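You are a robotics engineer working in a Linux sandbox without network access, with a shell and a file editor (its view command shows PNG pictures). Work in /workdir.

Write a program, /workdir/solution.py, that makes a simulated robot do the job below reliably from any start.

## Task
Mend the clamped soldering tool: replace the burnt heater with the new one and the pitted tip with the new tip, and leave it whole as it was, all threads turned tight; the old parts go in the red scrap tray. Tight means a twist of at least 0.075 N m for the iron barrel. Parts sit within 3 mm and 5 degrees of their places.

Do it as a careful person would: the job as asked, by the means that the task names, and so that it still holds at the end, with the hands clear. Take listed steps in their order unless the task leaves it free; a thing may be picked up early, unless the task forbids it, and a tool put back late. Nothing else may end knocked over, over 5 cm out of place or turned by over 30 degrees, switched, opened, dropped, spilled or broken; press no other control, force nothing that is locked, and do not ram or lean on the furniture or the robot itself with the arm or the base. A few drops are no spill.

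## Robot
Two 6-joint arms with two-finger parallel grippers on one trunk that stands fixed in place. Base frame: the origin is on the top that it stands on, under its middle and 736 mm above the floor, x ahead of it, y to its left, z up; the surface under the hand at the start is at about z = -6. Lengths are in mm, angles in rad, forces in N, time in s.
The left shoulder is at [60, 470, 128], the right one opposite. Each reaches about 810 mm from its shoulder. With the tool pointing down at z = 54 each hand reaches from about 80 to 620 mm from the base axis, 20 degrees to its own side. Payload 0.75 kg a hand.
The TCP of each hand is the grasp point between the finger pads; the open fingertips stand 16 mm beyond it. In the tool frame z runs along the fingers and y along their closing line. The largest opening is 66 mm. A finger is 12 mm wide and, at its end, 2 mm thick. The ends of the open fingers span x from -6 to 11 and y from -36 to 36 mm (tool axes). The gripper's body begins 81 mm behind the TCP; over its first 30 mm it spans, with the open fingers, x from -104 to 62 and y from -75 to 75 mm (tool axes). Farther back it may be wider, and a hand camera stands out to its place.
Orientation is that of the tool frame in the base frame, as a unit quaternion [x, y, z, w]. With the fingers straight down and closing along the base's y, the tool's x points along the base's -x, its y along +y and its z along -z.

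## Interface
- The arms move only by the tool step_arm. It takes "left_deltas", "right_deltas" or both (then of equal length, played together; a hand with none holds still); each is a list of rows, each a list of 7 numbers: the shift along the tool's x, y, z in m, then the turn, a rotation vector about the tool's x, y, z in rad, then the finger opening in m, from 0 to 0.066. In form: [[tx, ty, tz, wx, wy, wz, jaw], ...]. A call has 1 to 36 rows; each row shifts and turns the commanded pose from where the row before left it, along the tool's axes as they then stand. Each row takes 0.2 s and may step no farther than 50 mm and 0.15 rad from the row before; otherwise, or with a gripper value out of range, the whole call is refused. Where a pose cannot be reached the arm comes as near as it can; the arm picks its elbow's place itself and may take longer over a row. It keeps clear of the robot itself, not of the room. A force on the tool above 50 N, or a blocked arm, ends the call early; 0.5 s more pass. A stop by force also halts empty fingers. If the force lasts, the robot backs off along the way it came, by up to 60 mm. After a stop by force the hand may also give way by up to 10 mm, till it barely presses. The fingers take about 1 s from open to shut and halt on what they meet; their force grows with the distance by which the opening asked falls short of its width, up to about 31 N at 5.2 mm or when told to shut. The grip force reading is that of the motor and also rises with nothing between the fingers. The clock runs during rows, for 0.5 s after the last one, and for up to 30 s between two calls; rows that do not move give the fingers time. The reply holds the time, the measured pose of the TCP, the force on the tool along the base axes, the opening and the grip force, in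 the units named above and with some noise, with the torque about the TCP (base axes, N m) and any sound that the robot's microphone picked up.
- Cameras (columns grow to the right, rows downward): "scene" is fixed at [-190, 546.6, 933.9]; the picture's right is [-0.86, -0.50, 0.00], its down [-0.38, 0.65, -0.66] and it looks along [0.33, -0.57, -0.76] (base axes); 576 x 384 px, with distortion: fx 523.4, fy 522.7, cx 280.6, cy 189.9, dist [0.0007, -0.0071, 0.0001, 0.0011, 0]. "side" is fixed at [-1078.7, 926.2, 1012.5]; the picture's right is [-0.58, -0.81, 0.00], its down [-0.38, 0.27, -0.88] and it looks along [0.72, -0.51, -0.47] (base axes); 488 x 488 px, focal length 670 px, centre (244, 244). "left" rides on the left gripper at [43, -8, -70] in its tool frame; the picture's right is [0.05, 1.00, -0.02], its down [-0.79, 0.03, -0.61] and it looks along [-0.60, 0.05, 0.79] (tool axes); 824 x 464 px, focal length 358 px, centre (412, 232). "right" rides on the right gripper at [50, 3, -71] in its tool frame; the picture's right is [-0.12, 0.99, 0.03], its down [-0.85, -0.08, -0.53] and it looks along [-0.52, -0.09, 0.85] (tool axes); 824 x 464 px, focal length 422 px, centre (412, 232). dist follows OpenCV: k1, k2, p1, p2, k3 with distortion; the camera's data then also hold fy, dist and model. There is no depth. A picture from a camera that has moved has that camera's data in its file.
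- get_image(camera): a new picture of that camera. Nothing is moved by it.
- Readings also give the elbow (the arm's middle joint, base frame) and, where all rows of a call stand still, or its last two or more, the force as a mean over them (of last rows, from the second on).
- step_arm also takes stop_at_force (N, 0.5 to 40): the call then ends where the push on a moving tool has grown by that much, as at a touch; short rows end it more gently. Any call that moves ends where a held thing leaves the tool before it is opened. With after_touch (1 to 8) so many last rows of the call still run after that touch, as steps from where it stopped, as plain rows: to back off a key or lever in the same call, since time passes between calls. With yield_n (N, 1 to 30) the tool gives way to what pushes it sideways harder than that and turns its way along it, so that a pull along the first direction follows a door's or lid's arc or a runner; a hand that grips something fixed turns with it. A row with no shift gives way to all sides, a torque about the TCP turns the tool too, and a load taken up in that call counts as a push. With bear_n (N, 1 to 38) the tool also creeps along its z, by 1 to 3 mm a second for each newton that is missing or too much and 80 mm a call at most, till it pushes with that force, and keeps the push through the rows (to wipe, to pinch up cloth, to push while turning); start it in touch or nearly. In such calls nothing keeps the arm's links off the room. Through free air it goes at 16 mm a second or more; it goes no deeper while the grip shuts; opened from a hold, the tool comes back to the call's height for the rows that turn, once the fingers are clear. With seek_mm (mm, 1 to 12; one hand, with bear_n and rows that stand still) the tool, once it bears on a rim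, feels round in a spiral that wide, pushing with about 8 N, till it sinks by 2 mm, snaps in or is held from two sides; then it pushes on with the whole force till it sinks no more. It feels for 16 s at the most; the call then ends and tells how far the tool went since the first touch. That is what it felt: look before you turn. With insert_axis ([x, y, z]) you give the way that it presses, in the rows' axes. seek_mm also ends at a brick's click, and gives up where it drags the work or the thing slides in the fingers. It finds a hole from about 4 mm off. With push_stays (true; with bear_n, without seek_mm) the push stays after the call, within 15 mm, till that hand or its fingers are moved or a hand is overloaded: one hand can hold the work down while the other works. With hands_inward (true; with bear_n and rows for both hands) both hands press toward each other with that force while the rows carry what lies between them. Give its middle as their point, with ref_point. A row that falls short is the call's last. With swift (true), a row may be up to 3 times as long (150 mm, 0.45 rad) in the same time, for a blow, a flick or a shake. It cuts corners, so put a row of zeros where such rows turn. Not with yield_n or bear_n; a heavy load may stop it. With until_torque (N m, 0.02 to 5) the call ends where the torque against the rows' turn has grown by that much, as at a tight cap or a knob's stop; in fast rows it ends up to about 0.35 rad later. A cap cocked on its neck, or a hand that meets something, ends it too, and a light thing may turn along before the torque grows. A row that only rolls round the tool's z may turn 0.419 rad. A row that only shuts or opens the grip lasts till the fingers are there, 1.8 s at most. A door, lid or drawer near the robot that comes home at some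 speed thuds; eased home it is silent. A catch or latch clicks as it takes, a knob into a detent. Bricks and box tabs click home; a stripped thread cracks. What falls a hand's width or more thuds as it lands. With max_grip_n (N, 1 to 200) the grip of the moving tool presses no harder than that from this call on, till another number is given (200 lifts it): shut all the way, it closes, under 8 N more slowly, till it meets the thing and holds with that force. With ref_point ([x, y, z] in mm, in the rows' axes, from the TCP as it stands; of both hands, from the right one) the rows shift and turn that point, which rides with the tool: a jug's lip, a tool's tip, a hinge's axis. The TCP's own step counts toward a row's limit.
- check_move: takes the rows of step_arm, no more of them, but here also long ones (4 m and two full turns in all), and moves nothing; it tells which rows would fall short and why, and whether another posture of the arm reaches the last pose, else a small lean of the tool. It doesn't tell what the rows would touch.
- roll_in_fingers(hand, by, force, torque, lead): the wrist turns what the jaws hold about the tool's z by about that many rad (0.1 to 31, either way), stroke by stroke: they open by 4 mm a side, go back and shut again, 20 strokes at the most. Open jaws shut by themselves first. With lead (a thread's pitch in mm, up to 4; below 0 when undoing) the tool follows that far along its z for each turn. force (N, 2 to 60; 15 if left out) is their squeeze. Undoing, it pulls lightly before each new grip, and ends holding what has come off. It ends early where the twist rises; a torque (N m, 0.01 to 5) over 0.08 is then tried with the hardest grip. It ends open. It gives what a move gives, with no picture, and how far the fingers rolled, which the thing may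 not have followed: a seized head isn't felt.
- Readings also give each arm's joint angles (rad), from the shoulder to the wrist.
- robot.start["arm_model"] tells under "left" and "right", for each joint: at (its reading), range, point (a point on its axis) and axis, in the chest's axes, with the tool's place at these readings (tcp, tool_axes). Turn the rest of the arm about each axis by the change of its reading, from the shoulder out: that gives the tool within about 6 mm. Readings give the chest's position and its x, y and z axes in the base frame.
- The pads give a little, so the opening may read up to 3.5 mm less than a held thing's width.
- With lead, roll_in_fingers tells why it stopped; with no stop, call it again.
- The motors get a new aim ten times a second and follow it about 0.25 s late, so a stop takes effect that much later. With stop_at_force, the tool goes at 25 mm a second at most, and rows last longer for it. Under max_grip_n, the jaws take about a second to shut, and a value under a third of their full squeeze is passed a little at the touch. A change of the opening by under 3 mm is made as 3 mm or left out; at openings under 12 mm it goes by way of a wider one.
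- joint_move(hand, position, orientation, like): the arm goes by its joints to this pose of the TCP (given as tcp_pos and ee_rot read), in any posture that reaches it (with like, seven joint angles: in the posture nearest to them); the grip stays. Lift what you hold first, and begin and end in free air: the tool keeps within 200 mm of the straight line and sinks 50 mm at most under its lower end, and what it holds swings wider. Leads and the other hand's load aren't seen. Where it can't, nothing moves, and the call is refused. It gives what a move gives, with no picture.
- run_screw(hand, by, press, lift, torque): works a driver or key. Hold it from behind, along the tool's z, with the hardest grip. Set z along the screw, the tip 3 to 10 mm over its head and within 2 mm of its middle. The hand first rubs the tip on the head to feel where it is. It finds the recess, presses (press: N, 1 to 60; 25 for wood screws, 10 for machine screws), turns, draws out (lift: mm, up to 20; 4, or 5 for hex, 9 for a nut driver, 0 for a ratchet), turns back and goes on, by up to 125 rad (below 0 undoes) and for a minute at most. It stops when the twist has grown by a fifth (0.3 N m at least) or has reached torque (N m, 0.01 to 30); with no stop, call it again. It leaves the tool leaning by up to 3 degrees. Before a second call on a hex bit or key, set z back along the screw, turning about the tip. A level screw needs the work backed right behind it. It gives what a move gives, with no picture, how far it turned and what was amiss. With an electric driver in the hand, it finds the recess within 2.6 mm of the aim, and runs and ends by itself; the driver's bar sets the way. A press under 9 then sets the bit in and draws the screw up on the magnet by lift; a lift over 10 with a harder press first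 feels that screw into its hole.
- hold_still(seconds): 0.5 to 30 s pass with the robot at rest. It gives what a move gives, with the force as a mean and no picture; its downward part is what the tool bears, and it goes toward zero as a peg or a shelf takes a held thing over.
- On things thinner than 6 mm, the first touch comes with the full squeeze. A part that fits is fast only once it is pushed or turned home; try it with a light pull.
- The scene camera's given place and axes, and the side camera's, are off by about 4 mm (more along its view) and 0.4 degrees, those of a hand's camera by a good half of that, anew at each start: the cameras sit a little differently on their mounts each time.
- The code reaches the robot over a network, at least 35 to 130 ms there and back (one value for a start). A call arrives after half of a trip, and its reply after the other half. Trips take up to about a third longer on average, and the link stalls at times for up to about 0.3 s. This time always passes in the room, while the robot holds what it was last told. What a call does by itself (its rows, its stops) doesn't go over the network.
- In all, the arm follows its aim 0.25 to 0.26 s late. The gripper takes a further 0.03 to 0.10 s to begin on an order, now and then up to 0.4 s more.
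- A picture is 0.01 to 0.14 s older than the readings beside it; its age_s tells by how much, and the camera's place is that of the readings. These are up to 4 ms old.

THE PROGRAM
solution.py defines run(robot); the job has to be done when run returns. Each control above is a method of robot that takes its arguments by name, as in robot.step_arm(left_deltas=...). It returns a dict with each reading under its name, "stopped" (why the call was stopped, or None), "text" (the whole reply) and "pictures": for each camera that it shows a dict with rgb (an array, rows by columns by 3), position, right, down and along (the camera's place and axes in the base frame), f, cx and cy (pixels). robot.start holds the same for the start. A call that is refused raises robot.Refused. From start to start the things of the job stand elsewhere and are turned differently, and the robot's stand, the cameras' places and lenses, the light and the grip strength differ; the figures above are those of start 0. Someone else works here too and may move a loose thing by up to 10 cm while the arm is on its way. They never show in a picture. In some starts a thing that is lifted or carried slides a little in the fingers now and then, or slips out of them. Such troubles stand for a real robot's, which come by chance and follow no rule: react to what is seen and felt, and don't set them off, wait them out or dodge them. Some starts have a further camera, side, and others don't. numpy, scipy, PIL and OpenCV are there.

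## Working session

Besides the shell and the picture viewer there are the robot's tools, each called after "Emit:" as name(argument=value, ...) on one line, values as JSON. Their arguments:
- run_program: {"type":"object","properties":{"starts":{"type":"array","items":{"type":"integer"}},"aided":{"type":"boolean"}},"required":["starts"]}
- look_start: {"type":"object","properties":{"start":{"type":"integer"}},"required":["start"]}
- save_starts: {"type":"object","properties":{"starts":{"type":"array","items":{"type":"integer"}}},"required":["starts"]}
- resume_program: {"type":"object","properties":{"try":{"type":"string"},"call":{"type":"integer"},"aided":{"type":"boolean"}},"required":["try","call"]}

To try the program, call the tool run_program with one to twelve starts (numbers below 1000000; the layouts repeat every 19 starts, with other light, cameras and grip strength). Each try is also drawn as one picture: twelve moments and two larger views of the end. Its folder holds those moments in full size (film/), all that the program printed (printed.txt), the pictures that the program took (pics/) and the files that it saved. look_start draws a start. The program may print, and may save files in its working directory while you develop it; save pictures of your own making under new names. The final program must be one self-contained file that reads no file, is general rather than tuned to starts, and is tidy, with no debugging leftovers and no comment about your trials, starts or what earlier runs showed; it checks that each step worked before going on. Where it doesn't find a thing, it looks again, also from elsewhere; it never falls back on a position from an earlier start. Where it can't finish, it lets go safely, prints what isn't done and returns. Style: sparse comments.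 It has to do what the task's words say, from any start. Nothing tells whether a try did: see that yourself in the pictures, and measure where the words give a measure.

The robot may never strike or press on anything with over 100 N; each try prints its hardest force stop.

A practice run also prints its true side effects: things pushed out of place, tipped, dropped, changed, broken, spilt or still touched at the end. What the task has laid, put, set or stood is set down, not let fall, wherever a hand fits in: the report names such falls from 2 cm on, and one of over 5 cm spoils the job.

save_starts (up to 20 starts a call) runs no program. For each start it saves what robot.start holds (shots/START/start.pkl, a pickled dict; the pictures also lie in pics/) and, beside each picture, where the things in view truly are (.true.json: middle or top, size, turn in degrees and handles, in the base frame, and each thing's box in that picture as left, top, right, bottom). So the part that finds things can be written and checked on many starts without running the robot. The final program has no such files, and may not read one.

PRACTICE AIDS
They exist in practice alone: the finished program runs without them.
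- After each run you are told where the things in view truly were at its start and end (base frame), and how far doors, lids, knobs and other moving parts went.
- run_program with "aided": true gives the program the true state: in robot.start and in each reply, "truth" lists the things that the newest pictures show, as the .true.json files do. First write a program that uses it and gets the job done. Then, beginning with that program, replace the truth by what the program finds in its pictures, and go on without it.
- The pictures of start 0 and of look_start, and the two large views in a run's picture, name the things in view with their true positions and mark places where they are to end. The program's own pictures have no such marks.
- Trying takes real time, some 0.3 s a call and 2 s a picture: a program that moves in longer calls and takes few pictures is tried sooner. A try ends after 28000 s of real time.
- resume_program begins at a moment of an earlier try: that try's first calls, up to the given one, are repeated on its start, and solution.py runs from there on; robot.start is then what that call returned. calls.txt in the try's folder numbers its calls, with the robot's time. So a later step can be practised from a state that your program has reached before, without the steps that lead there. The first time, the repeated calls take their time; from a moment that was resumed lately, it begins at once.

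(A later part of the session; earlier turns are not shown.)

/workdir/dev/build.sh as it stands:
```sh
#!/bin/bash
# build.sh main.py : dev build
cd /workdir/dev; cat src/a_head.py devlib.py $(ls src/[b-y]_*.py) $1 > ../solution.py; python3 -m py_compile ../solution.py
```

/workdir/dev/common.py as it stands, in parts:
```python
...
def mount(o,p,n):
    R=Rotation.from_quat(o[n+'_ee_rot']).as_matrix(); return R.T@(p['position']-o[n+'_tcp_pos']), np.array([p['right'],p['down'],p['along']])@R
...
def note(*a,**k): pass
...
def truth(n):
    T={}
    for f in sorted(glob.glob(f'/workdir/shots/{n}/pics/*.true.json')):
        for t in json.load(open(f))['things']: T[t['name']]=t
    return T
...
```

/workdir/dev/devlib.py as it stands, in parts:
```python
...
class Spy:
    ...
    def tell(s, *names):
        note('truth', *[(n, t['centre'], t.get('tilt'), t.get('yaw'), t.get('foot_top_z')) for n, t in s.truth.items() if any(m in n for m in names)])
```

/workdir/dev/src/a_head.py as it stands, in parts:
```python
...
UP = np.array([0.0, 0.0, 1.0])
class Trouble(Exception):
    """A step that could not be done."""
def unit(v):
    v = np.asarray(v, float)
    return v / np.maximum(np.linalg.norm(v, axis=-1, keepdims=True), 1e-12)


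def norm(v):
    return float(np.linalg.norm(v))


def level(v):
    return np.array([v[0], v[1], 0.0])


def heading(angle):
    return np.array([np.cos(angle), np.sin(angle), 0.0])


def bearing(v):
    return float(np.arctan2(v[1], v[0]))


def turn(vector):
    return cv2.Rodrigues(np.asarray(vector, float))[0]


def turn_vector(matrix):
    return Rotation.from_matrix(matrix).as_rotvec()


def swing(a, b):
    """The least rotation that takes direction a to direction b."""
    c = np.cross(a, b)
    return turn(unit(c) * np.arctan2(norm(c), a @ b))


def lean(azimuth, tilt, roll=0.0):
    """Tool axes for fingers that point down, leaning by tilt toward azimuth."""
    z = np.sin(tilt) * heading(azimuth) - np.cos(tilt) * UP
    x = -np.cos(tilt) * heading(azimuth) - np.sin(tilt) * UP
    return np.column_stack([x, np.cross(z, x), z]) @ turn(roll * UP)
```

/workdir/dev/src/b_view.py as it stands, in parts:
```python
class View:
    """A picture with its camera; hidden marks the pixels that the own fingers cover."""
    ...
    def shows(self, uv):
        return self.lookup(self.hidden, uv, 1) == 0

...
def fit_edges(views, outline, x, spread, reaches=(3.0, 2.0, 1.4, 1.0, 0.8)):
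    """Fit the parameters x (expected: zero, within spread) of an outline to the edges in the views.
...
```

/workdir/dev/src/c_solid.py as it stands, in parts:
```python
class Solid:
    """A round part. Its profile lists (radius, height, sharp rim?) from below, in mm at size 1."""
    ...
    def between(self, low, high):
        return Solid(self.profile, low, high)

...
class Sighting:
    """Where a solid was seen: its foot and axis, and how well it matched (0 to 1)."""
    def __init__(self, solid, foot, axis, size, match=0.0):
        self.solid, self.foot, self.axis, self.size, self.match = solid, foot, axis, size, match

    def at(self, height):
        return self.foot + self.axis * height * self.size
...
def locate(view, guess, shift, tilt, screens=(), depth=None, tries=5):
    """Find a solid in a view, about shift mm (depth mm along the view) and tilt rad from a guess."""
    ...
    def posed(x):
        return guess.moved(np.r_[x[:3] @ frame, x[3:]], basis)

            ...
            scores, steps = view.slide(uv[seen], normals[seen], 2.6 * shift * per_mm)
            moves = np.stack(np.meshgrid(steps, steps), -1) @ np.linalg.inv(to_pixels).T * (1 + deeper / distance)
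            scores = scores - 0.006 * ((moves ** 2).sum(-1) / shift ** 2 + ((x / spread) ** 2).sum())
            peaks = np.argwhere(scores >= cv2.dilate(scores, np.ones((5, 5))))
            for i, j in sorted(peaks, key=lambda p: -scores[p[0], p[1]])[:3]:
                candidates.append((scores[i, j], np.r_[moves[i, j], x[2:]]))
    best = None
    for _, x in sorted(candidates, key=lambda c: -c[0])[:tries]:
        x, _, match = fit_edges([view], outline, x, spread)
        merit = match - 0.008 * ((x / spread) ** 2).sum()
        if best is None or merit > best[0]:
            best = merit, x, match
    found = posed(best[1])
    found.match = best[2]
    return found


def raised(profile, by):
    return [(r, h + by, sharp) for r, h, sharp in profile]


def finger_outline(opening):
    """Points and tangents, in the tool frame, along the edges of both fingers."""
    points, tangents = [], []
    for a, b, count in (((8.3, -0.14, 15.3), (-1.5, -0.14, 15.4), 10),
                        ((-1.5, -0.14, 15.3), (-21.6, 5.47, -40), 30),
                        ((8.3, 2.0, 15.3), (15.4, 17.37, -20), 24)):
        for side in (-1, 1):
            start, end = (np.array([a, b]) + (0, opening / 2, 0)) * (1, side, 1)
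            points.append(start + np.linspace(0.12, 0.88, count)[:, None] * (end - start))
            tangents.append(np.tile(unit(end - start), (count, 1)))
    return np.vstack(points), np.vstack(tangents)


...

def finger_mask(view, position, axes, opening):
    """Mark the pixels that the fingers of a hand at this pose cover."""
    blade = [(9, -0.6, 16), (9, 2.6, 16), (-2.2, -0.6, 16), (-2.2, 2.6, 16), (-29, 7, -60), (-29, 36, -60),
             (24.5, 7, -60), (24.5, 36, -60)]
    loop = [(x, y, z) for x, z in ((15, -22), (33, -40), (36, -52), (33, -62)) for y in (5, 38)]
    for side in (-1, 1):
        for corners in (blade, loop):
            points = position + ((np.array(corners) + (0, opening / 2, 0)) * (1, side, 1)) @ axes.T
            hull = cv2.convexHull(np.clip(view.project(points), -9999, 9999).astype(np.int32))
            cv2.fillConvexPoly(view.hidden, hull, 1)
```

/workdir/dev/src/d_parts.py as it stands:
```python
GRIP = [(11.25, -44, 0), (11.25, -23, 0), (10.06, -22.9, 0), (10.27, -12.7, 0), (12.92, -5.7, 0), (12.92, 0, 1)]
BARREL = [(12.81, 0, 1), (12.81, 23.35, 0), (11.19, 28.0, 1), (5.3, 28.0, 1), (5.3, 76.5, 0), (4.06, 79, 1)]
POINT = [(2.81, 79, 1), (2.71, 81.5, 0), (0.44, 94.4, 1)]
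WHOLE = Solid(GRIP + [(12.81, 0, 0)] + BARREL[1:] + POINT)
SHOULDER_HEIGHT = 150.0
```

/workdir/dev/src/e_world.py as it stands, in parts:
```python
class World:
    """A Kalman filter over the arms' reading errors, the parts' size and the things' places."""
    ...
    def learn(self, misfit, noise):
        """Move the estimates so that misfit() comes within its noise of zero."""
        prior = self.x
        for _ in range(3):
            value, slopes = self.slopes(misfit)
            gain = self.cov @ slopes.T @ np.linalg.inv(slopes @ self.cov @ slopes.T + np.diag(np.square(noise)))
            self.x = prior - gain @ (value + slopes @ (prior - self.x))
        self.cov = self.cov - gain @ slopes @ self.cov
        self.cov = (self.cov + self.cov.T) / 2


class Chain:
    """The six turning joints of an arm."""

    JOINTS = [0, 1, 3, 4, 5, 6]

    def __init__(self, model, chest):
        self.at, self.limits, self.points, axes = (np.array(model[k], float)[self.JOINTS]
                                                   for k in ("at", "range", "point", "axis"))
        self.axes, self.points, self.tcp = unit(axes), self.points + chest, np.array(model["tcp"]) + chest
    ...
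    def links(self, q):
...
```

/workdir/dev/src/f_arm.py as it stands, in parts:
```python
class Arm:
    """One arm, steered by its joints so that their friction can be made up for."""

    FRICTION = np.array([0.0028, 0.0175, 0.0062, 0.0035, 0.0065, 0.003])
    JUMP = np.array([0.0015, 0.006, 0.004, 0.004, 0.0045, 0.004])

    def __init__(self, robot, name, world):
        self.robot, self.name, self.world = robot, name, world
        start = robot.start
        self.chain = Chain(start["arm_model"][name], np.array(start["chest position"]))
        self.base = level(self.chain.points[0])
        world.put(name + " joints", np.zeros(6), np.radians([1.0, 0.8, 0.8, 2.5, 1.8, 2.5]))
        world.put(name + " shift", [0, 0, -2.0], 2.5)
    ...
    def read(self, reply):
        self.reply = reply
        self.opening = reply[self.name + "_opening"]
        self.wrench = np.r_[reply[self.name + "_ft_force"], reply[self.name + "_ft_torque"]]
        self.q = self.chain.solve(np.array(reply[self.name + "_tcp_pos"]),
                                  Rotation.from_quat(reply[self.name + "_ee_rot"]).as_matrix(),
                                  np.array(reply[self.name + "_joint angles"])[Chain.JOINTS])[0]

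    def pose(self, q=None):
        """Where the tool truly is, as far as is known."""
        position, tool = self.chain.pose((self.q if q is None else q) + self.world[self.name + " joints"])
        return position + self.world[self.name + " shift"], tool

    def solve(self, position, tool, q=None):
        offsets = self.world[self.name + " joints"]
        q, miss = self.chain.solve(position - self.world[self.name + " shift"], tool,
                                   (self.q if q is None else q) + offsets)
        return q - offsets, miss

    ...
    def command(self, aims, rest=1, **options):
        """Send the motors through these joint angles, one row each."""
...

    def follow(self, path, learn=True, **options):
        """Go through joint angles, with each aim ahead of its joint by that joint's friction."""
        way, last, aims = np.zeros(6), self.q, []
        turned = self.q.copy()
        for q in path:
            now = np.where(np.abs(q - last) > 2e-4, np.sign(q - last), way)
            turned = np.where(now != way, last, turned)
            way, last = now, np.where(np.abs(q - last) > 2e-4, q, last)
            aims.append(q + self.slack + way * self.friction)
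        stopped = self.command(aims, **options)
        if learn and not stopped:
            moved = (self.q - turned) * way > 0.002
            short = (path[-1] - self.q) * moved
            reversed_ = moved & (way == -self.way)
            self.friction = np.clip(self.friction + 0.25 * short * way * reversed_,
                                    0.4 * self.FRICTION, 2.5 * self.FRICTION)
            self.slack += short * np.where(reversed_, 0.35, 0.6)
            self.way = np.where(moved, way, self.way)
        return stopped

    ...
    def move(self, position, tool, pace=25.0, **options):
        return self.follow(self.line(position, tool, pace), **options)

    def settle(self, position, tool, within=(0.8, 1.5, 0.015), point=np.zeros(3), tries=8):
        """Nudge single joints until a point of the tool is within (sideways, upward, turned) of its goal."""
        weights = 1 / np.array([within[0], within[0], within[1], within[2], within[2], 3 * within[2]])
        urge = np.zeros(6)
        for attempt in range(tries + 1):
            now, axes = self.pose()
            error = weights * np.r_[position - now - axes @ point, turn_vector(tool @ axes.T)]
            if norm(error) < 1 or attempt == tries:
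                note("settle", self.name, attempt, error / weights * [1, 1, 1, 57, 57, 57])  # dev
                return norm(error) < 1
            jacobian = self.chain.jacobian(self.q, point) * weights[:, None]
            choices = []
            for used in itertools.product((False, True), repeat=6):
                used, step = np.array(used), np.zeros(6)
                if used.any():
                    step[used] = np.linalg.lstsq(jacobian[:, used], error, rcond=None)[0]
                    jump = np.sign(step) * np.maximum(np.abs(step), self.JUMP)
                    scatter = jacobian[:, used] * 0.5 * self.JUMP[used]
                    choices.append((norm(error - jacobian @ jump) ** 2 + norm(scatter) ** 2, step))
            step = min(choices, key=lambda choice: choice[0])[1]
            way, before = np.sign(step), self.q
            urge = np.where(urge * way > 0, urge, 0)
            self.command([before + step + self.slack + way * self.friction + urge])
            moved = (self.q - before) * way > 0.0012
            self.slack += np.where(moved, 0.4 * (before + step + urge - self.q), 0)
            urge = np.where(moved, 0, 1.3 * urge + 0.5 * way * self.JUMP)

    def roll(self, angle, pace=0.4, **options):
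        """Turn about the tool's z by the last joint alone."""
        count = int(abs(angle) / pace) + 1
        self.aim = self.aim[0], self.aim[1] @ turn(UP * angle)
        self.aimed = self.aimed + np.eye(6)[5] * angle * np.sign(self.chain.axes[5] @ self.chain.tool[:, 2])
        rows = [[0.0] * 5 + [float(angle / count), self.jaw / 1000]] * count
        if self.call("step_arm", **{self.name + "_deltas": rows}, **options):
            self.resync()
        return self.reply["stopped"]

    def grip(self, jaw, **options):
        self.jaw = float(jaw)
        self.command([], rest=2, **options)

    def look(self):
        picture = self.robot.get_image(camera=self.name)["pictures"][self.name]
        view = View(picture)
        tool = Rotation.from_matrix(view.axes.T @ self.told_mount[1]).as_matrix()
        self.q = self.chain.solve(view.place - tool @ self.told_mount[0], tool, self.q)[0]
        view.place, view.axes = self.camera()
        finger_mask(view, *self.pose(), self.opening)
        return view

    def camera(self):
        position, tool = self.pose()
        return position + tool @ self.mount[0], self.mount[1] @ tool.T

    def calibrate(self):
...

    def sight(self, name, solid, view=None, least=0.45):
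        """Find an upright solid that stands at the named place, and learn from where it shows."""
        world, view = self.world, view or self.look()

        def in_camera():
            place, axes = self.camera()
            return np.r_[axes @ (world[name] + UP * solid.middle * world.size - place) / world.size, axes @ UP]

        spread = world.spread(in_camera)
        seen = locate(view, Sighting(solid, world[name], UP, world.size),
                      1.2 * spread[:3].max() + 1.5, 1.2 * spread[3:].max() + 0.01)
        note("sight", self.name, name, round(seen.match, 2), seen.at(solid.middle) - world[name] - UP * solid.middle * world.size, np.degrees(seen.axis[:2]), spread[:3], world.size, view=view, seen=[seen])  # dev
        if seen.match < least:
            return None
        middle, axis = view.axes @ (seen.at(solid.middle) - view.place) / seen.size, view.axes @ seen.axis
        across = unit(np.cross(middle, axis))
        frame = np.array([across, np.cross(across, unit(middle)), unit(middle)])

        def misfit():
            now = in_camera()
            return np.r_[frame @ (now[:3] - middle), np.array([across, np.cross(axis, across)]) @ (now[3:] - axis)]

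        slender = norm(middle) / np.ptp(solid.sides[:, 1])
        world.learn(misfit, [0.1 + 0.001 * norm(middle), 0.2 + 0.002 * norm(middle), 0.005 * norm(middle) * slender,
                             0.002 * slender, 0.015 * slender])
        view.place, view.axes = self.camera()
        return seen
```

```bash
cd /workdir/dev; python3 - <<'E'
import re
def sub(f,a,b):
    s=open(f).read(); assert s.count(a)==1,(f,a,s.count(a)); open(f,'w').write(s.replace(a,b))
open('ed.py','w').write('''def sub(f,a,b):
    f='/workdir/dev/'+(f if '.' in f else __import__('glob').glob('src/'+f+'_*')[0]); s=open(f).read(); assert s.count(a)==1,(f,a,s.count(a)); open(f,'w').write(s.replace(a,b))
def block(f,start,end,new):
    f='/workdir/dev/'+(f if '.' in f else __import__('glob').glob('src/'+f+'_*')[0]); s=open(f).read(); assert s.count(start)==1,(f,start,s.count(start)); i=s.index(start); j=s.index(end,i+len(start)) if end else len(s)
    open(f,'w').write(s[:i]+new+s[j:])
''')
from ed import *
sub('c','''        self.solid, self.foot, self.axis, self.size, self.match = solid, foot, axis, size, match
''','''        self.solid, self.foot, self.axis, self.size, self.match = solid, foot, axis, size, match
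        self.cov = None
''')
sub('c','''        x, _, match = fit_edges([view], outline, x, spread)
''','''        x, cov, match = fit_edges([view], outline, x, spread)
''')
sub('c','''            best = merit, x, match
    found = posed(best[1])
    found.match = best[2]
''','''            best = merit, x, match, cov
    found = posed(best[1])
    found.match, found.cov = best[2:]
''')
block('c','def raised(','def finger_outline','')
sub('c','def finger_mask(view, position, axes, opening):','def finger_mask(view, position, axes, opening, sides=(-1, 1)):')
sub('c','''    for side in (-1, 1):
        for corners in (blade, loop):''','''    for side in sides:
        for corners in (blade, loop):''')
sub('e','''        """Move the estimates so that misfit() comes within its noise of zero."""''','''        """Move the estimates so that misfit() comes within its noise (a covariance) of zero."""''')
sub('e','slopes.T + np.diag(np.square(noise)))','slopes.T + noise)')
sub('e','''class Chain:''','''class Thing:
    """A round part whose middle and axis the filter follows, in the room or in a hand."""

    def __init__(self, world, name, solid):
        self.world, self.name, self.solid, self.pivot = world, name, solid, solid.middle
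        self.holder = None

    def put(self, foot, spread, tilt, axis=UP, holder=None):
        middle, self.holder = foot + axis * self.pivot * self.world.size, holder
        if holder:
            position, tool = holder.pose()
            middle, axis = (middle - position) @ tool, axis @ tool
        self.world.put(self.name, np.r_[middle, axis], 0.0)
        self.blur(spread, tilt)

    def blur(self, spread, tilt):
        self.world.blur(self.name, np.r_[np.ones(3) * spread, np.ones(3) * tilt])

    def guess(self):
        middle, axis = self.world[self.name].reshape(2, 3)
        if self.holder:
            position, tool = self.holder.pose()
            middle, axis = position + tool @ middle, tool @ axis
        axis, size = unit(axis), self.world.size
        return Sighting(self.solid, middle - axis * self.pivot * size, axis, size)

    def at(self, height):
        return self.guess().at(height)


class Chain:''')
open('src/d_parts.py','w').write('''# Heights count from the handle's shoulder, with each part in its place.
HANDLE = [(11.25, -44, 0), (11.25, -23, 0), (10.03, -22.9, 0), (10.25, -12.8, 0), (13.0, -5.5, 0), (13.0, 0, 1)]
THREAD = [(8.35, 0, 0), (8.35, 9, 0), (6.8, 10.6, 0)]
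PIN = [(2.0, 1, 1), (2.5, 2, 0), (2.5, 10.6, 0)]
COLLAR = [(5.75, 10.6, 1), (5.75, 21.45, 1), (2.1, 22.6, 0)]
ROD = [(2.1, 72.4, 0), (1.4, 73.3, 1)]
TIP = [(3.35, 46.9, 1), (3.35, 75, 0), (2.55, 76.2, 0), (2.55, 82.6, 0), (0.44, 94.4, 1)]
BARREL = [(12.81, 0, 1), (12.81, 23.35, 0), (11.19, 28.0, 1), (5.3, 28.0, 1), (5.3, 76.5, 0), (4.06, 79, 1)]
WHOLE = Solid(HANDLE + [(12.81, 0, 0)] + BARREL[1:] + [(2.7, 79, 1)] + TIP[3:])
WITH_TIP = Solid(HANDLE + THREAD + COLLAR + [(2.1, 46.9, 0)] + TIP)
WITH_HEATER = Solid(HANDLE + THREAD + COLLAR + ROD)
BARE = Solid(HANDLE + THREAD)
SHOULDER_HEIGHT = 150.0


''')
sub('f','''    JUMP = np''','''    STIFFNESS = np.array([155, 125, 300, 62, 105, 12.6]) * 1000
    JUMP = np''')
sub('f','''def follow(self, path, learn=True, **options):''','''def follow(self, path, learn=True, lift=0.0, **options):''')
sub('f','''        turned = self.q.copy()
''','''        turned, load = self.q.copy(), self.chain.jacobian(self.q)[2] * lift / self.STIFFNESS
''')
sub('f','aims.append(q + self.slack + way * self.friction)','aims.append(q + self.slack + way * self.friction + load)')
block('f','    def settle(','            choices = []','''    def settle(self, position, tool, within=(0.8, 1.5, 0.015), point=np.zeros(3), above=0.0, tries=8):
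        """Nudge single joints until a point of the tool is within (sideways, upward, turned) of its goal.

        Up is along the shoulder's arc, so that sink() can then cover the last way, above.
        """
        arc = self.chain.jacobian(self.q, point)[:3, 1]
        arc, shear = arc / arc[2], np.eye(6)
        shear[:2, 2] = -arc[:2]
        weights = shear / np.array([within[0], within[0], within[1], within[2], within[2], 4 * within[2]])[:, None]
        urge = np.zeros(6)
        for attempt in range(tries + 1):
            now, axes = self.pose()
            error = weights @ np.r_[position + arc * above - now - axes @ point, turn_vector(tool @ axes.T)]
            if norm(error) < 1 or attempt == tries:
                note("settle", self.name, attempt, np.linalg.solve(weights @ np.linalg.inv(shear), error) * [1, 1, 1, 57, 57, 57])  # dev
                return norm(error) < 1
            jacobian = weights @ self.chain.jacobian(self.q, point)
''')
sub('f','''    def roll(self''','''    def sink(self, depth):
        """Go down by the shoulder alone, while friction keeps the other joints still; tells how far it went."""
        height, count = self.pose()[0][2], int(abs(depth) / 2) + 1
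        step = -np.eye(6)[1] * depth / self.chain.jacobian(self.q)[2, 1] / count
        self.follow([self.q + step * (i + 1) for i in range(count)], learn=False)
        note("sink", depth, height - self.pose()[0][2], self.wrench)  # dev
        return height - self.pose()[0][2]

    def drive(self, position, tool, most, step=5.0):
        """Go straight up or down in short steps, with up to most newtons where something resists."""
        way, force = np.sign(position[2] - self.pose()[0][2]), 0.0
        while force <= most:
            left = way * (position[2] - self.pose()[0][2])
            if left < 1.5:
                return True
            if self.move(position - UP * way * (left - min(left + 1, 3.0 if force else step)), tool, 2.5,
                         learn=False, lift=way * force):
                return False
            gained = left - way * (position[2] - self.pose()[0][2])
            note("drive", force, gained, self.pose()[0] - position, self.wrench, self.opening)  # dev
            force = force + 4 if gained < 1.2 else 0.0 if gained > 5 else force
        return False

    def relax(self):
        self.command([self.q + self.slack])

    def roll(self''')
block('f','    def look(self):','    def camera(','''    def look(self, other=None):
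        picture = self.robot.get_image(camera=self.name)["pictures"][self.name]
        view = View(picture)
        tool = Rotation.from_matrix(view.axes.T @ self.told_mount[1]).as_matrix()
        self.q = self.chain.solve(view.place - tool @ self.told_mount[0], tool, self.q)[0]
        self.world.blur(self.name + " shift", 0.3)
        view.place, view.axes = self.camera()
        finger_mask(view, *self.pose(), self.opening)
        if other:
            position, tool = other.pose()
            finger_mask(view, position, tool, other.opening, [np.sign((view.place - position) @ tool[:, 1])])
        return view

''')
block('f','    def sight(',None,'''    def sight(self, thing, view=None, screens=(), least=0.45):
        """Find a thing near where it is expected, and learn from where it shows."""
        world, view = self.world, view or self.look()

        def in_camera():
            (place, axes), guess = self.camera(), thing.guess()
            return np.r_[axes @ (guess.at(thing.solid.middle) - place) / guess.size, axes @ guess.axis]

        spread = world.spread(in_camera)
        seen = locate(view, thing.guess(), 1.2 * spread[:3].max() + 1.0, 1.2 * spread[3:].max() + 0.01,
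                      [screen.guess() for screen in screens])
        note("sight", self.name, thing.name, round(seen.match, 2), seen.at(thing.solid.middle) - thing.at(thing.solid.middle), np.degrees(seen.axis[:2]), spread[:3], world.size, view=view, seen=[seen])  # dev
        if seen.match < least:
            return None
        middle, axis = view.axes @ (seen.at(thing.solid.middle) - view.place) / seen.size, view.axes @ seen.axis
        across = unit(np.cross(middle, axis))
        frame = np.array([across, np.cross(across, unit(middle)), unit(middle)])

        def misfit():
            now = in_camera()
            return np.r_[frame @ (now[:3] - middle), np.array([across, np.cross(axis, across)]) @ (now[3:] - axis)]

        far = norm(middle)
        slender = far / np.ptp(thing.solid.sides[:, 1])
        floor = [0.05 + 0.0007 * far, 0.1 + 0.0012 * far, 0.005 * far * slender, 0.0015 * slender, 0.012 * slender]
        world.learn(misfit, np.diag(np.square(floor)) + 4 * seen.cov)
        view.place, view.axes = self.camera()
        return seen


''')
E
cat > src/g_room.py <<'E'
def beads(a, b, radius):
    """Balls (x, y, z, radius) in a row from a to b."""
    points = np.linspace(a, b, int(1.5 * norm(np.subtract(b, a)) / max(radius, 8)) + 2)
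    return np.column_stack([points, np.full(len(points), radius)])


def hand_balls(position, tool, jaw):
    balls = [(46, 0, -78, 24), (-78, 0, -96, 28), (-35, 0, -110, 30), (0, 0, -125, 42), (0, 0, -195, 45)]
    for side in (-1, 1):
        balls += [(0, side * 54, -96, 24), (0, side * (jaw / 2 + 14), -50, 24), (0, side * (jaw / 2 + 6), -18, 13),
                  (2, side * jaw / 2, 6, 7)]
    balls = np.array(balls, float)
    return np.column_stack([position + balls[:, :3] @ tool.T, balls[:, 3]])


def gap(balls, others):
    return float((np.linalg.norm(balls[:, None, :3] - others[:, :3], axis=2) - balls[:, 3:] - others[:, 3]).min())


MAST = np.vstack([beads((0, 0, 0), (0, 0, 85), 52), beads((-8, 0, 135), (-156, 36, 589), 24)])


E
cat > src/m_job.py <<'E'
PINCH = np.array([1.5, 0.0, 6.0])


class Repair:
    def __init__(self, robot):
        self.robot, self.world = robot, World()
        self.world.put("size", 0.95, 0.06)
        self.arms = [Arm(robot, name, self.world) for name in ("left", "right")]
        self.iron, self.barrel = Thing(self.world, "iron", WHOLE), Thing(self.world, "barrel", Solid(BARREL))
        self.old_heater, self.heater = (Thing(self.world, name, Solid(PIN + COLLAR + ROD))
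                                        for name in ("burnt heater", "new heater"))
        self.old_tip, self.tip = (Thing(self.world, name, Solid(TIP)) for name in ("pitted tip", "new tip"))
        self.standing = []

    @property
    def table(self):
        return self.iron.at(-SHOULDER_HEIGHT)[2]

    def nearest(self, place):
        return min(self.arms, key=lambda arm: norm(level(place) - arm.base))

    def other(self, arm):
        return self.arms[arm is self.arms[0]]

    def home(self, arm):
        azimuth = bearing(self.iron.at(0) - arm.base)
        reach = min(250.0, norm(level(self.iron.at(0)) - arm.base) - 180)
        arm.move(arm.base + heading(azimuth) * reach + UP * 320, lean(azimuth, 0.3), 35)

    def obstacles(self, arm, but=None):
        balls = [MAST, beads(arm.base, arm.base + UP * 150, 75), beads(self.iron.at(-150), self.iron.at(-100), 70)]
        for thing in [self.iron] + self.standing:
            if thing is not but:
                balls.append(beads(*(thing.at(h) for h in thing.solid.heights[[0, -1]]), thing.solid.radii.max()))
        return np.vstack(balls)

    def choose(self, arm, poses, obstacles, jaw=30):
        """Of (cost, position, tool) the best that is in reach and leaves the hand room."""
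        def cost(pose):
            q, miss = arm.solve(*pose[1:], arm.solve(pose[1], lean(bearing(pose[1] - arm.base), 0.3))[0])
            room = gap(hand_balls(*pose[1:], jaw), np.vstack([obstacles, beads(*arm.chain.links(q)[2][1:3], 35)]))
            return pose[0] + 10 * miss + max(25 - room, 0) + 2 * max(8 - room, 0) + 100 * max(0.45 - abs(q[4]), 0)
        best = min(poses, key=cost)
        note("choose", arm.name, best[0], cost(best), best[1], best[2][:, 2])  # dev
        return best[1:]

    def stance(self, arm, place, tilt, but, clear=0.0, jaw=30):
        azimuth = bearing(place - arm.base)
        poses = [(8 * abs(by), place + UP * clear, lean(azimuth + by, tilt)) for by in np.arange(-7, 8) * 0.2]
        return self.choose(arm, poses, self.obstacles(arm, but), jaw)[1]

    def approach(self, arm, thing, height, tool, jaw, backs=(90, 35)):
        """Bring the open fingers round a standing thing, looking on the way."""
        arm.jaw = 66.0
        for back in backs:
            arm.move(thing.at(height) - tool @ (PINCH + UP * back), tool)
            if not arm.sight(thing):
                raise Trouble(f"lost sight of the {thing.name}")
            arm.jaw = jaw
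        arm.move(thing.at(height) - tool @ PINCH, tool, 8)
        arm.sight(thing)
        arm.settle(thing.at(height), tool, point=PINCH)

    def seize(self, arm, part, foot):
        part.put(foot, 0.7, 0.015, holder=arm)
        arm.grip(0)
        note("seize", part.name, arm.opening, arm.wrench)  # dev
        if arm.opening < 1:
            raise Trouble(f"missed the {part.name}")

    def draw_out(self, arm, length, clear):
        position, tool = arm.pose()
        if not arm.drive(position + UP * length, tool, 32):
            raise Trouble("stuck")
        arm.move(position + UP * clear, tool, 10)

    def watch(self, arm, worker, height):
        """Put a hand where its camera sees the iron level, and from another side than the worker's."""
        place = self.iron.at(height)
        azimuth, facing = bearing(place - arm.base), worker[0][1][:, 1]
        poses = [(0.2 * back - 12 * abs(heading(azimuth + by) @ facing) + 4 * abs(by),
                  place - heading(azimuth + by) * back, lean(azimuth + by, 0.8))
                 for by in (-0.4, -0.2, 0, 0.2, 0.4) for back in (80, 110, 140, 170)]
        hands = [hand_balls(*pose, 30) + (0, 0, 0, 8) for pose in worker]
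        arm.jaw = 66.0
        arm.move(*self.choose(arm, poses, np.vstack([self.obstacles(arm)] + hands), 66))
        arm.sight(self.iron)

    def upright(self, arm, part, tool):
        return swing(tool @ (part.guess().axis @ arm.pose()[1]), UP) @ tool

    def held_point(self, arm, part, height):
        position, tool = arm.pose()
        return (part.at(height) - position) @ tool

    def carry(self, arm, part, foot, tool, pace=20):
        tool = self.upright(arm, part, tool)
        arm.move(foot - tool @ self.held_point(arm, part, 0), tool, pace)

    def survey(self, arm, part):
        part.blur((0.5, 0.2, 0.5), (0.015, 0.005, 0.015))
        for eye in (self.other(arm), arm):
            view = eye.look(None if eye is arm else arm)
            eye.sight(self.iron, view, [part])
            eye.sight(part, view, [self.iron])
        note("offset", part.at(part.solid.heights[0]) - self.iron.at(0), np.degrees(part.guess().axis[:2]))  # dev

    def align(self, arm, part, mouth, tool, within, above=4.0):
        end = part.solid.heights[0]
        for _ in range(5):
            self.survey(arm, part)
            before = part.at(end)
            done = arm.settle(self.iron.at(mouth), self.upright(arm, part, tool), (within, 2.0, 0.025),
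                              self.held_point(arm, part, end), above)
            if done and norm(part.at(end) - before) < 1.2:
                return

    def unscrew(self, arm):
        azimuth = bearing(self.iron.at(0) - arm.base)
        for by in (-0.4, 0.4):
            arm.move(self.iron.at(110) - heading(azimuth + by) * 60, lean(azimuth + by, 0.5))
            arm.sight(self.iron)
        tool = lean(azimuth, 0)
        self.approach(arm, self.iron, 22, tool, 50, (85, 30))
        place = self.iron.at(22)
        arm.jaw = 40.0
        arm.roll(1.5)
        for stroke in range(14):
            arm.grip(0)
            arm.roll(-3.0)
            position, axes = arm.pose()
            if stroke >= 3 and arm.drive(position + UP * 5, axes, 4):
                break
            arm.relax()
            arm.grip(40)
            arm.roll(3.0)
            arm.settle(place + UP * 0.8 * stroke, tool @ turn(UP * 1.5), (1.2, 3, 0.02), PINCH)
        else:
            raise Trouble("the barrel does not come off")
        arm.roll(1.5)
        self.barrel.put(self.iron.at(9), 2.0, 0.02, holder=arm)
        arm.move(self.iron.at(60) - tool @ PINCH, tool, 4)
        arm.move(self.iron.at(22 + 104) - tool @ PINCH, tool, 5)
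        arm.sight(self.barrel)
        arm.move(arm.pose()[0] - heading(azimuth) * 50 + UP * 10, tool)
        self.home(arm)

    def park(self, arm, spot):
        tool = self.stance(arm, spot, 0.0, None, 30)
        self.carry(arm, self.barrel, spot + UP * 90, tool, 30)
        arm.sight(self.barrel)
        self.carry(arm, self.barrel, spot + UP * 10, tool, 12)
        position, tool = arm.pose()
        arm.drive(position - UP * 25, tool, 4)
        arm.relax()
        self.barrel.put(self.barrel.at(0), 2.0, 0.002)
        self.standing.append(self.barrel)
        arm.grip(55)
        arm.move(position + UP * 85, tool, 15)
        arm.sight(self.barrel)
        self.home(arm)

    def scrap(self, arm, part, height, length, rest, spot):
        tool = self.stance(arm, self.iron.at(height), 0.9, self.iron)
        self.approach(arm, self.iron, height, tool, 40)
        self.seize(arm, part, self.iron.at(0))
        self.draw_out(arm, length, 50)
        self.iron.solid = rest
        view = arm.look()
        arm.sight(part, view)
        arm.sight(self.iron, view)
        self.home(arm)
        tool = self.stance(arm, spot + UP * 20, -0.25, None)
        arm.move(spot + UP * 90 - tool @ PINCH, tool, 30)
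        arm.move(spot + UP * 15 - tool @ PINCH, tool, 12)
        note("laid", arm.pose()[0] + tool @ PINCH - spot, arm.wrench, view=arm.look())  # dev
        arm.grip(18)
        arm.move(spot + UP * 100, tool, 20)
        note("laid", view=arm.look())  # dev
        self.home(arm)

    def fit(self, part, height, length, mouth, whole, most):
        arm = self.nearest(part.at(0))
        tool = self.stance(arm, part.at(height), 0.5, part)
        self.approach(arm, part, height, tool, 30)
        self.seize(arm, part, part.at(0))
        self.standing.remove(part)
        self.draw_out(arm, length, 70)
        part.solid = Solid(part.solid.profile)
        arm.sight(part)
        self.home(arm)
        rise = mouth - part.solid.heights[0]
        tool = self.stance(arm, self.iron.at(height + rise), 0.5, self.iron, jaw=10)
        self.watch(self.other(arm), [(self.iron.at(height + h), tool) for h in (0, rise + 20)], mouth)
        self.carry(arm, part, self.iron.at(rise + 25) - 40 * unit(level(tool[:, 2])), tool)
        self.survey(arm, part)
        self.carry(arm, part, self.iron.at(rise + 12), tool, 10)
        self.align(arm, part, mouth, tool, 0.45)
        arm.sink(part.at(0)[2] - self.iron.at(rise - 5)[2])
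        self.survey(arm, part)
        position, tool = arm.pose()
        arm.drive(position + UP * (self.iron.at(0) - part.at(0))[2] - UP * 4, tool, most)
        self.survey(arm, part)
        arm.relax()
        arm.grip(30)
        self.iron.solid = whole
        arm.move(position - tool[:, 2] * 70, tool, 12)
        self.other(arm).sight(self.iron)
        self.home(arm)
        self.home(self.other(arm))

    def screw(self, arm):
        part = self.barrel
        tool = self.stance(arm, part.at(22), 0.0, part, jaw=50)
        self.approach(arm, part, 22, tool, 50, (110, 70, 30))
        self.seize(arm, part, part.at(0))
        self.standing.remove(part)
        arm.move(arm.pose()[0] + UP * 100, tool, 15)
        self.home(arm)
        azimuth = bearing(self.iron.at(0) - arm.base)
        tool = lean(azimuth, 0)
        self.watch(self.other(arm), [(self.iron.at(h), tool) for h in (30, 80, 130)], 70)
        self.carry(arm, part, self.iron.at(108) - 45 * heading(azimuth), tool)
        self.survey(arm, part)
        self.carry(arm, part, self.iron.at(104), tool, 10)
        self.survey(arm, part)
        self.carry(arm, part, self.iron.at(75), tool, 8)
        self.align(arm, part, 66, tool, 0.6)
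        tool = self.upright(arm, part, tool)
        arm.drive(self.iron.at(0) - tool @ self.held_point(arm, part, 0), tool, 4, 10)
        self.survey(arm, part)
        arm.roll(1.5)
        for stroke in range(10):
            arm.relax()
            arm.grip(40)
            arm.roll(-3.0)
            arm.settle(self.iron.at(24), lean(azimuth, 0, -1.5), (1.0, 3, 0.02), PINCH)
            arm.grip(0, max_grip_n=14)
            stopped = arm.roll(3.0, 0.25, until_torque=0.12)
            note("stroke", stopped, arm.wrench, (arm.aimed - arm.q)[5] * 12.6, view=self.other(arm).look()); self.robot.tell("barrel")  # dev
            if stopped:
                break
        arm.grip(50, max_grip_n=200)
        arm.move(self.iron.at(125), lean(azimuth, 0), 10)
        self.iron.solid = WHOLE
        self.other(arm).sight(self.iron)
        self.home(arm)
        self.home(self.other(arm))


E
cat > x3.py <<'E'
def run(robot):
    robot = Spy(robot); J = Repair(robot); W = J.world; robot.arms = {a.name: a for a in J.arms}
    foot = lambda n: np.array([*robot.truth[n]['centre'][:2], robot.truth[n]['foot_top_z'][0]])
    J.iron.put(foot('iron barrel'), 4, 0.002)
    for a in J.arms: a.move(level(a.pose()[0]) + UP * max(a.pose()[0][2], 345), a.pose()[1]); J.home(a)
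    for a in J.arms:
        note('mount', a.calibrate(), a.mount[0] - a.told_mount[0]); a.sight(J.iron)
    a = J.nearest(J.iron.at(0))
    J.unscrew(a); robot.tell('barrel')
    J.park(a, np.array([230, -330, J.table]) if a.name == 'right' else np.array([260, 420, J.table])); robot.tell('barrel')
    tray = level(foot('red scrap tray')) + UP * (J.table + 4); t = J.nearest(tray)
    J.scrap(t, J.old_tip, 62, 28, WITH_HEATER, tray + [18, 0, 0]); robot.tell('pitted')
    J.scrap(t, J.old_heater, 36, 11, BARE, tray - [18, 0, 0]); robot.tell('burnt')
    J.heater.put(foot('new heater') - UP * W.size, 4, 0.01); J.tip.put(foot('new tip') - UP * 46.9 * W.size, 4, 0.01); J.standing += [J.heater, J.tip]
    J.heater.solid = J.heater.solid.between(10.6, 99)
    J.fit(J.heater, 45, 11, 10.6, WITH_HEATER, 32); robot.tell('new')
    J.fit(J.tip, 69, 16, 73.3, WITH_TIP, 4); robot.tell('new')
    J.screw(a); robot.tell('new', 'barrel')
E
./build.sh x3.py; cat > lg.sh <<'E'
#!/bin/bash
# lg.sh run [from] [to] [grep]
awk -v a=${2:-0} -v b=${3:-99999} '{n=substr($1,2)+0; if(n>=a&&n<=b)print}' /workdir/runs/$1/log.txt | grep -E "${4:-.}" | tr -s ' ' | sed 's/\[ /[/g; s/ \]/]/g' | cut -c1-${W:-170}
E
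chmod +x lg.sh
```

```text
(no output)
```

Emit:
run_program(starts=[0], aided=true)

```text
start 0: the program crashed; ended at 127 s after 90 calls; force stops 0; side effects: none; picture: runs/009_start0/film.png
truly, at the start (base frame, mm): new tip middle [68.0, 155.0, 39.0], turned -178.0 degrees; new heater middle [109.0, 210.0, 42.0], turned -128.0 degrees; iron barrel middle [164.0, -38.0, 183.0], turned -92.0 degrees; red scrap tray top [108.0, -256.0, -2.0], turned -92.0 degrees; unplugged cord middle [247.0, -245.0, -1.0]; red scrap tray middle [108.0, -256.0, 6.0], turned -92.0 degrees; soldering iron leaflet middle [441.0, 190.0, 137.0], turned -76.0 degrees; loose mains plug middle [384.0, -443.0, 2.0], turned -65.0 degrees
truly, at the end (base frame, mm): new tip middle [68.0, 155.0, 39.0], turned -178.0 degrees; new heater middle [109.0, 210.0, 42.0], turned -128.0 degrees; iron barrel middle [241.0, -338.0, 34.0], turned 97.0 degrees; burnt heater middle [164.0, -38.0, 181.0], turned -92.0 degrees; pitted tip middle [164.0, -38.0, 214.0], turned -100.0 degrees; red scrap tray top [108.0, -256.0, -2.0], turned -92.0 degrees; unplugged cord middle [252.0, -245.0, -1.0]; red scrap tray middle [108.0, -256.0, 6.0], turned -92.0 degrees; spares block middle [84.0, 192.0, 11.0], turned -128.0 degrees; soldering iron leaflet middle [441.0, 190.0, 137.0], turned -76.0 degrees
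Traceback (most recent call last):
  File "solution.py", line 1042, in run
    J.scrap(t, J.old_tip, 62, 28, WITH_HEATER, tray + [18, 0, 0]); robot.tell('pitted')
    ~~~~~~~^^^^^^^^^^^^^^^^^^^^^^^^^^^^^^^^^^^^^^^^^^^^^^^^^^^^^^
  File "solution.py", line 945, in scrap
    self.approach(arm, self.iron, height, tool, 40)
    ~~~~~~~~~~~~~^^^^^^^^^^^^^^^^^^^^^^^^^^^^^^^^^^
  File "solution.py", line 838, in approach
    raise Trouble(f"lost sight of the {thing.name}")
<run_path>.Trouble: lost sight of the iron
```

```bash
cd /workdir/dev; ./lg.sh 009_start0 45
```

```text
#45 59s settle right 1 [0.43 -0.36 0.03 -0.01 -0.19 -0.51] 
#51 68s settle right 1 [-0.14 -0.85 0.15 -0.13 -0.3 -0.51] 
#54 73s drive 0.0 0.347 [-0.18 0. -4.65] [-3.2 -6.3 -30.1 0.53 -0.03 0.02] 24.0 
#55 74s drive 4.0 -0.01 [-0.09 0.1 -4.66] [2.9 10.3 -4.7 -0.32 -0.03 0.03] 24.0 
#59 80s settle right 1 [0.14 0.01 -0.87 0.7 0.1 -0.59] 
#62 84s drive 0.0 0.221 [-0.1 -0.01 -4.78] [-1.9 -6.4 -28.9 0.61 0.01 0.02] 24.3 
#63 86s drive 4.0 0.016 [-0.09 0. -4.76] [-4.2 -13.8 -32.1 0.36 0.15 0.03] 24.3 
#67 91s settle right 1 [0.51 0.24 1.3 0.11 0.04 0.18] 
#70 96s drive 0.0 7.49 [0.11 0.09 2.49] [0.6 0.4 -5. 0.2 -0.01 -0.02] 24.3 
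#74 103s sight right barrel 0.78 [-0.54 -0.82 3.54] [-0.14 -0.41] [2.01 2.01 2.18] 0.997 [v8]
#76 107s truth ('iron barrel', [119.0, -234.0, 337.0], 18, 135.0, [294.0, 380.0]) 
#76 107s choose right 0.0 0.0 [230. -330. 21.52] [0. 0. -1.] 
#78 110s sight right barrel 0.8 [-0.1 -0.06 0.23] [0. -0.55] [0.11 0.22 0.5] 1.002 [v9]
#80 114s drive 0.0 3.554 [0.23 0.57 21.45] [0.1 -0.2 5.4 -0.16 0.16 0.04] 24.3 
#81 115s drive 0.0 1.097 [-0.09 0.69 20.35] [-8.3 -4.3 27.2 -0.16 0.05 -0.02] 24.3 
#82 116s drive 4.0 3.438 [-2.23 -0.58 16.91] [-0.6 0.4 3.3 -0.17 0.15 -0.01] 24.3 
#83 117s drive 4.0 0.627 [0.2 0.08 16.28] [-4.6 -1.5 17.4 -0.44 0.21 0.] 24.3 
#87 122s sight right barrel 0.67 [8.29 -10.07 -0.65] [-0.24 -0.56] [8.42 11.38 8.17] 1.003 [v10]
#88 125s truth ('iron barrel', [241.0, -338.0, 34.0], 0, 97.0, [-6.0, 73.0]) 
#88 125s choose right 3.2 3.2 [163.43 -38.13 204.14] [-0.13 0.77 -0.62] 
#90 127s sight right iron 0.28 [2.21 2.06 2.49] [1.49 -0.4] [6.63 5.77 4.39] 1.002 [v11]
```

```bash
cd /workdir/dev; python3 - <<'E'
from ed import *
sub('m','''        arm.sight(self.barrel)
        arm.move(arm.pose()[0] - heading''','''        self.iron.solid = WITH_TIP
        arm.sight(self.barrel)
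        arm.move(arm.pose()[0] - heading''')
E
./build.sh x3.py
```

```text
(no output)
```

Emit:
run_program(starts=[0], aided=true)

```text
start 0: the program ran to its end; ended at 549 s after 445 calls; force stops 1, the hardest at 50 N; side effects: none; picture: runs/010_start0/film.png
truly, at the start (base frame, mm): new tip middle [68.0, 155.0, 39.0], turned -178.0 degrees; new heater middle [109.0, 210.0, 42.0], turned -128.0 degrees; iron barrel middle [164.0, -38.0, 183.0], turned -92.0 degrees; red scrap tray top [108.0, -256.0, -2.0], turned -92.0 degrees; unplugged cord middle [247.0, -245.0, -1.0]; red scrap tray middle [108.0, -256.0, 6.0], turned -92.0 degrees; soldering iron leaflet middle [441.0, 190.0, 137.0], turned -76.0 degrees; loose mains plug middle [384.0, -443.0, 2.0], turned -65.0 degrees
truly, at the end (base frame, mm): new tip middle [164.0, -38.0, 215.0], turned -140.0 degrees; new heater middle [164.0, -38.0, 181.0], turned -147.0 degrees; iron barrel middle [164.0, -38.0, 183.0], turned -175.0 degrees; burnt heater middle [94.0, -247.0, 3.0], turned -3.0 degrees; pitted tip middle [130.0, -247.0, 2.0], turned -16.0 degrees; red scrap tray top [108.0, -256.0, -2.0], turned -92.0 degrees; red scrap tray middle [108.0, -256.0, 6.0], turned -92.0 degrees; spares block middle [86.0, 195.0, 11.0], turned -127.0 degrees; unplugged cord middle [251.0, -246.0, -1.0]; soldering iron leaflet middle [441.0, 190.0, 137.0], turned -76.0 degrees
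```

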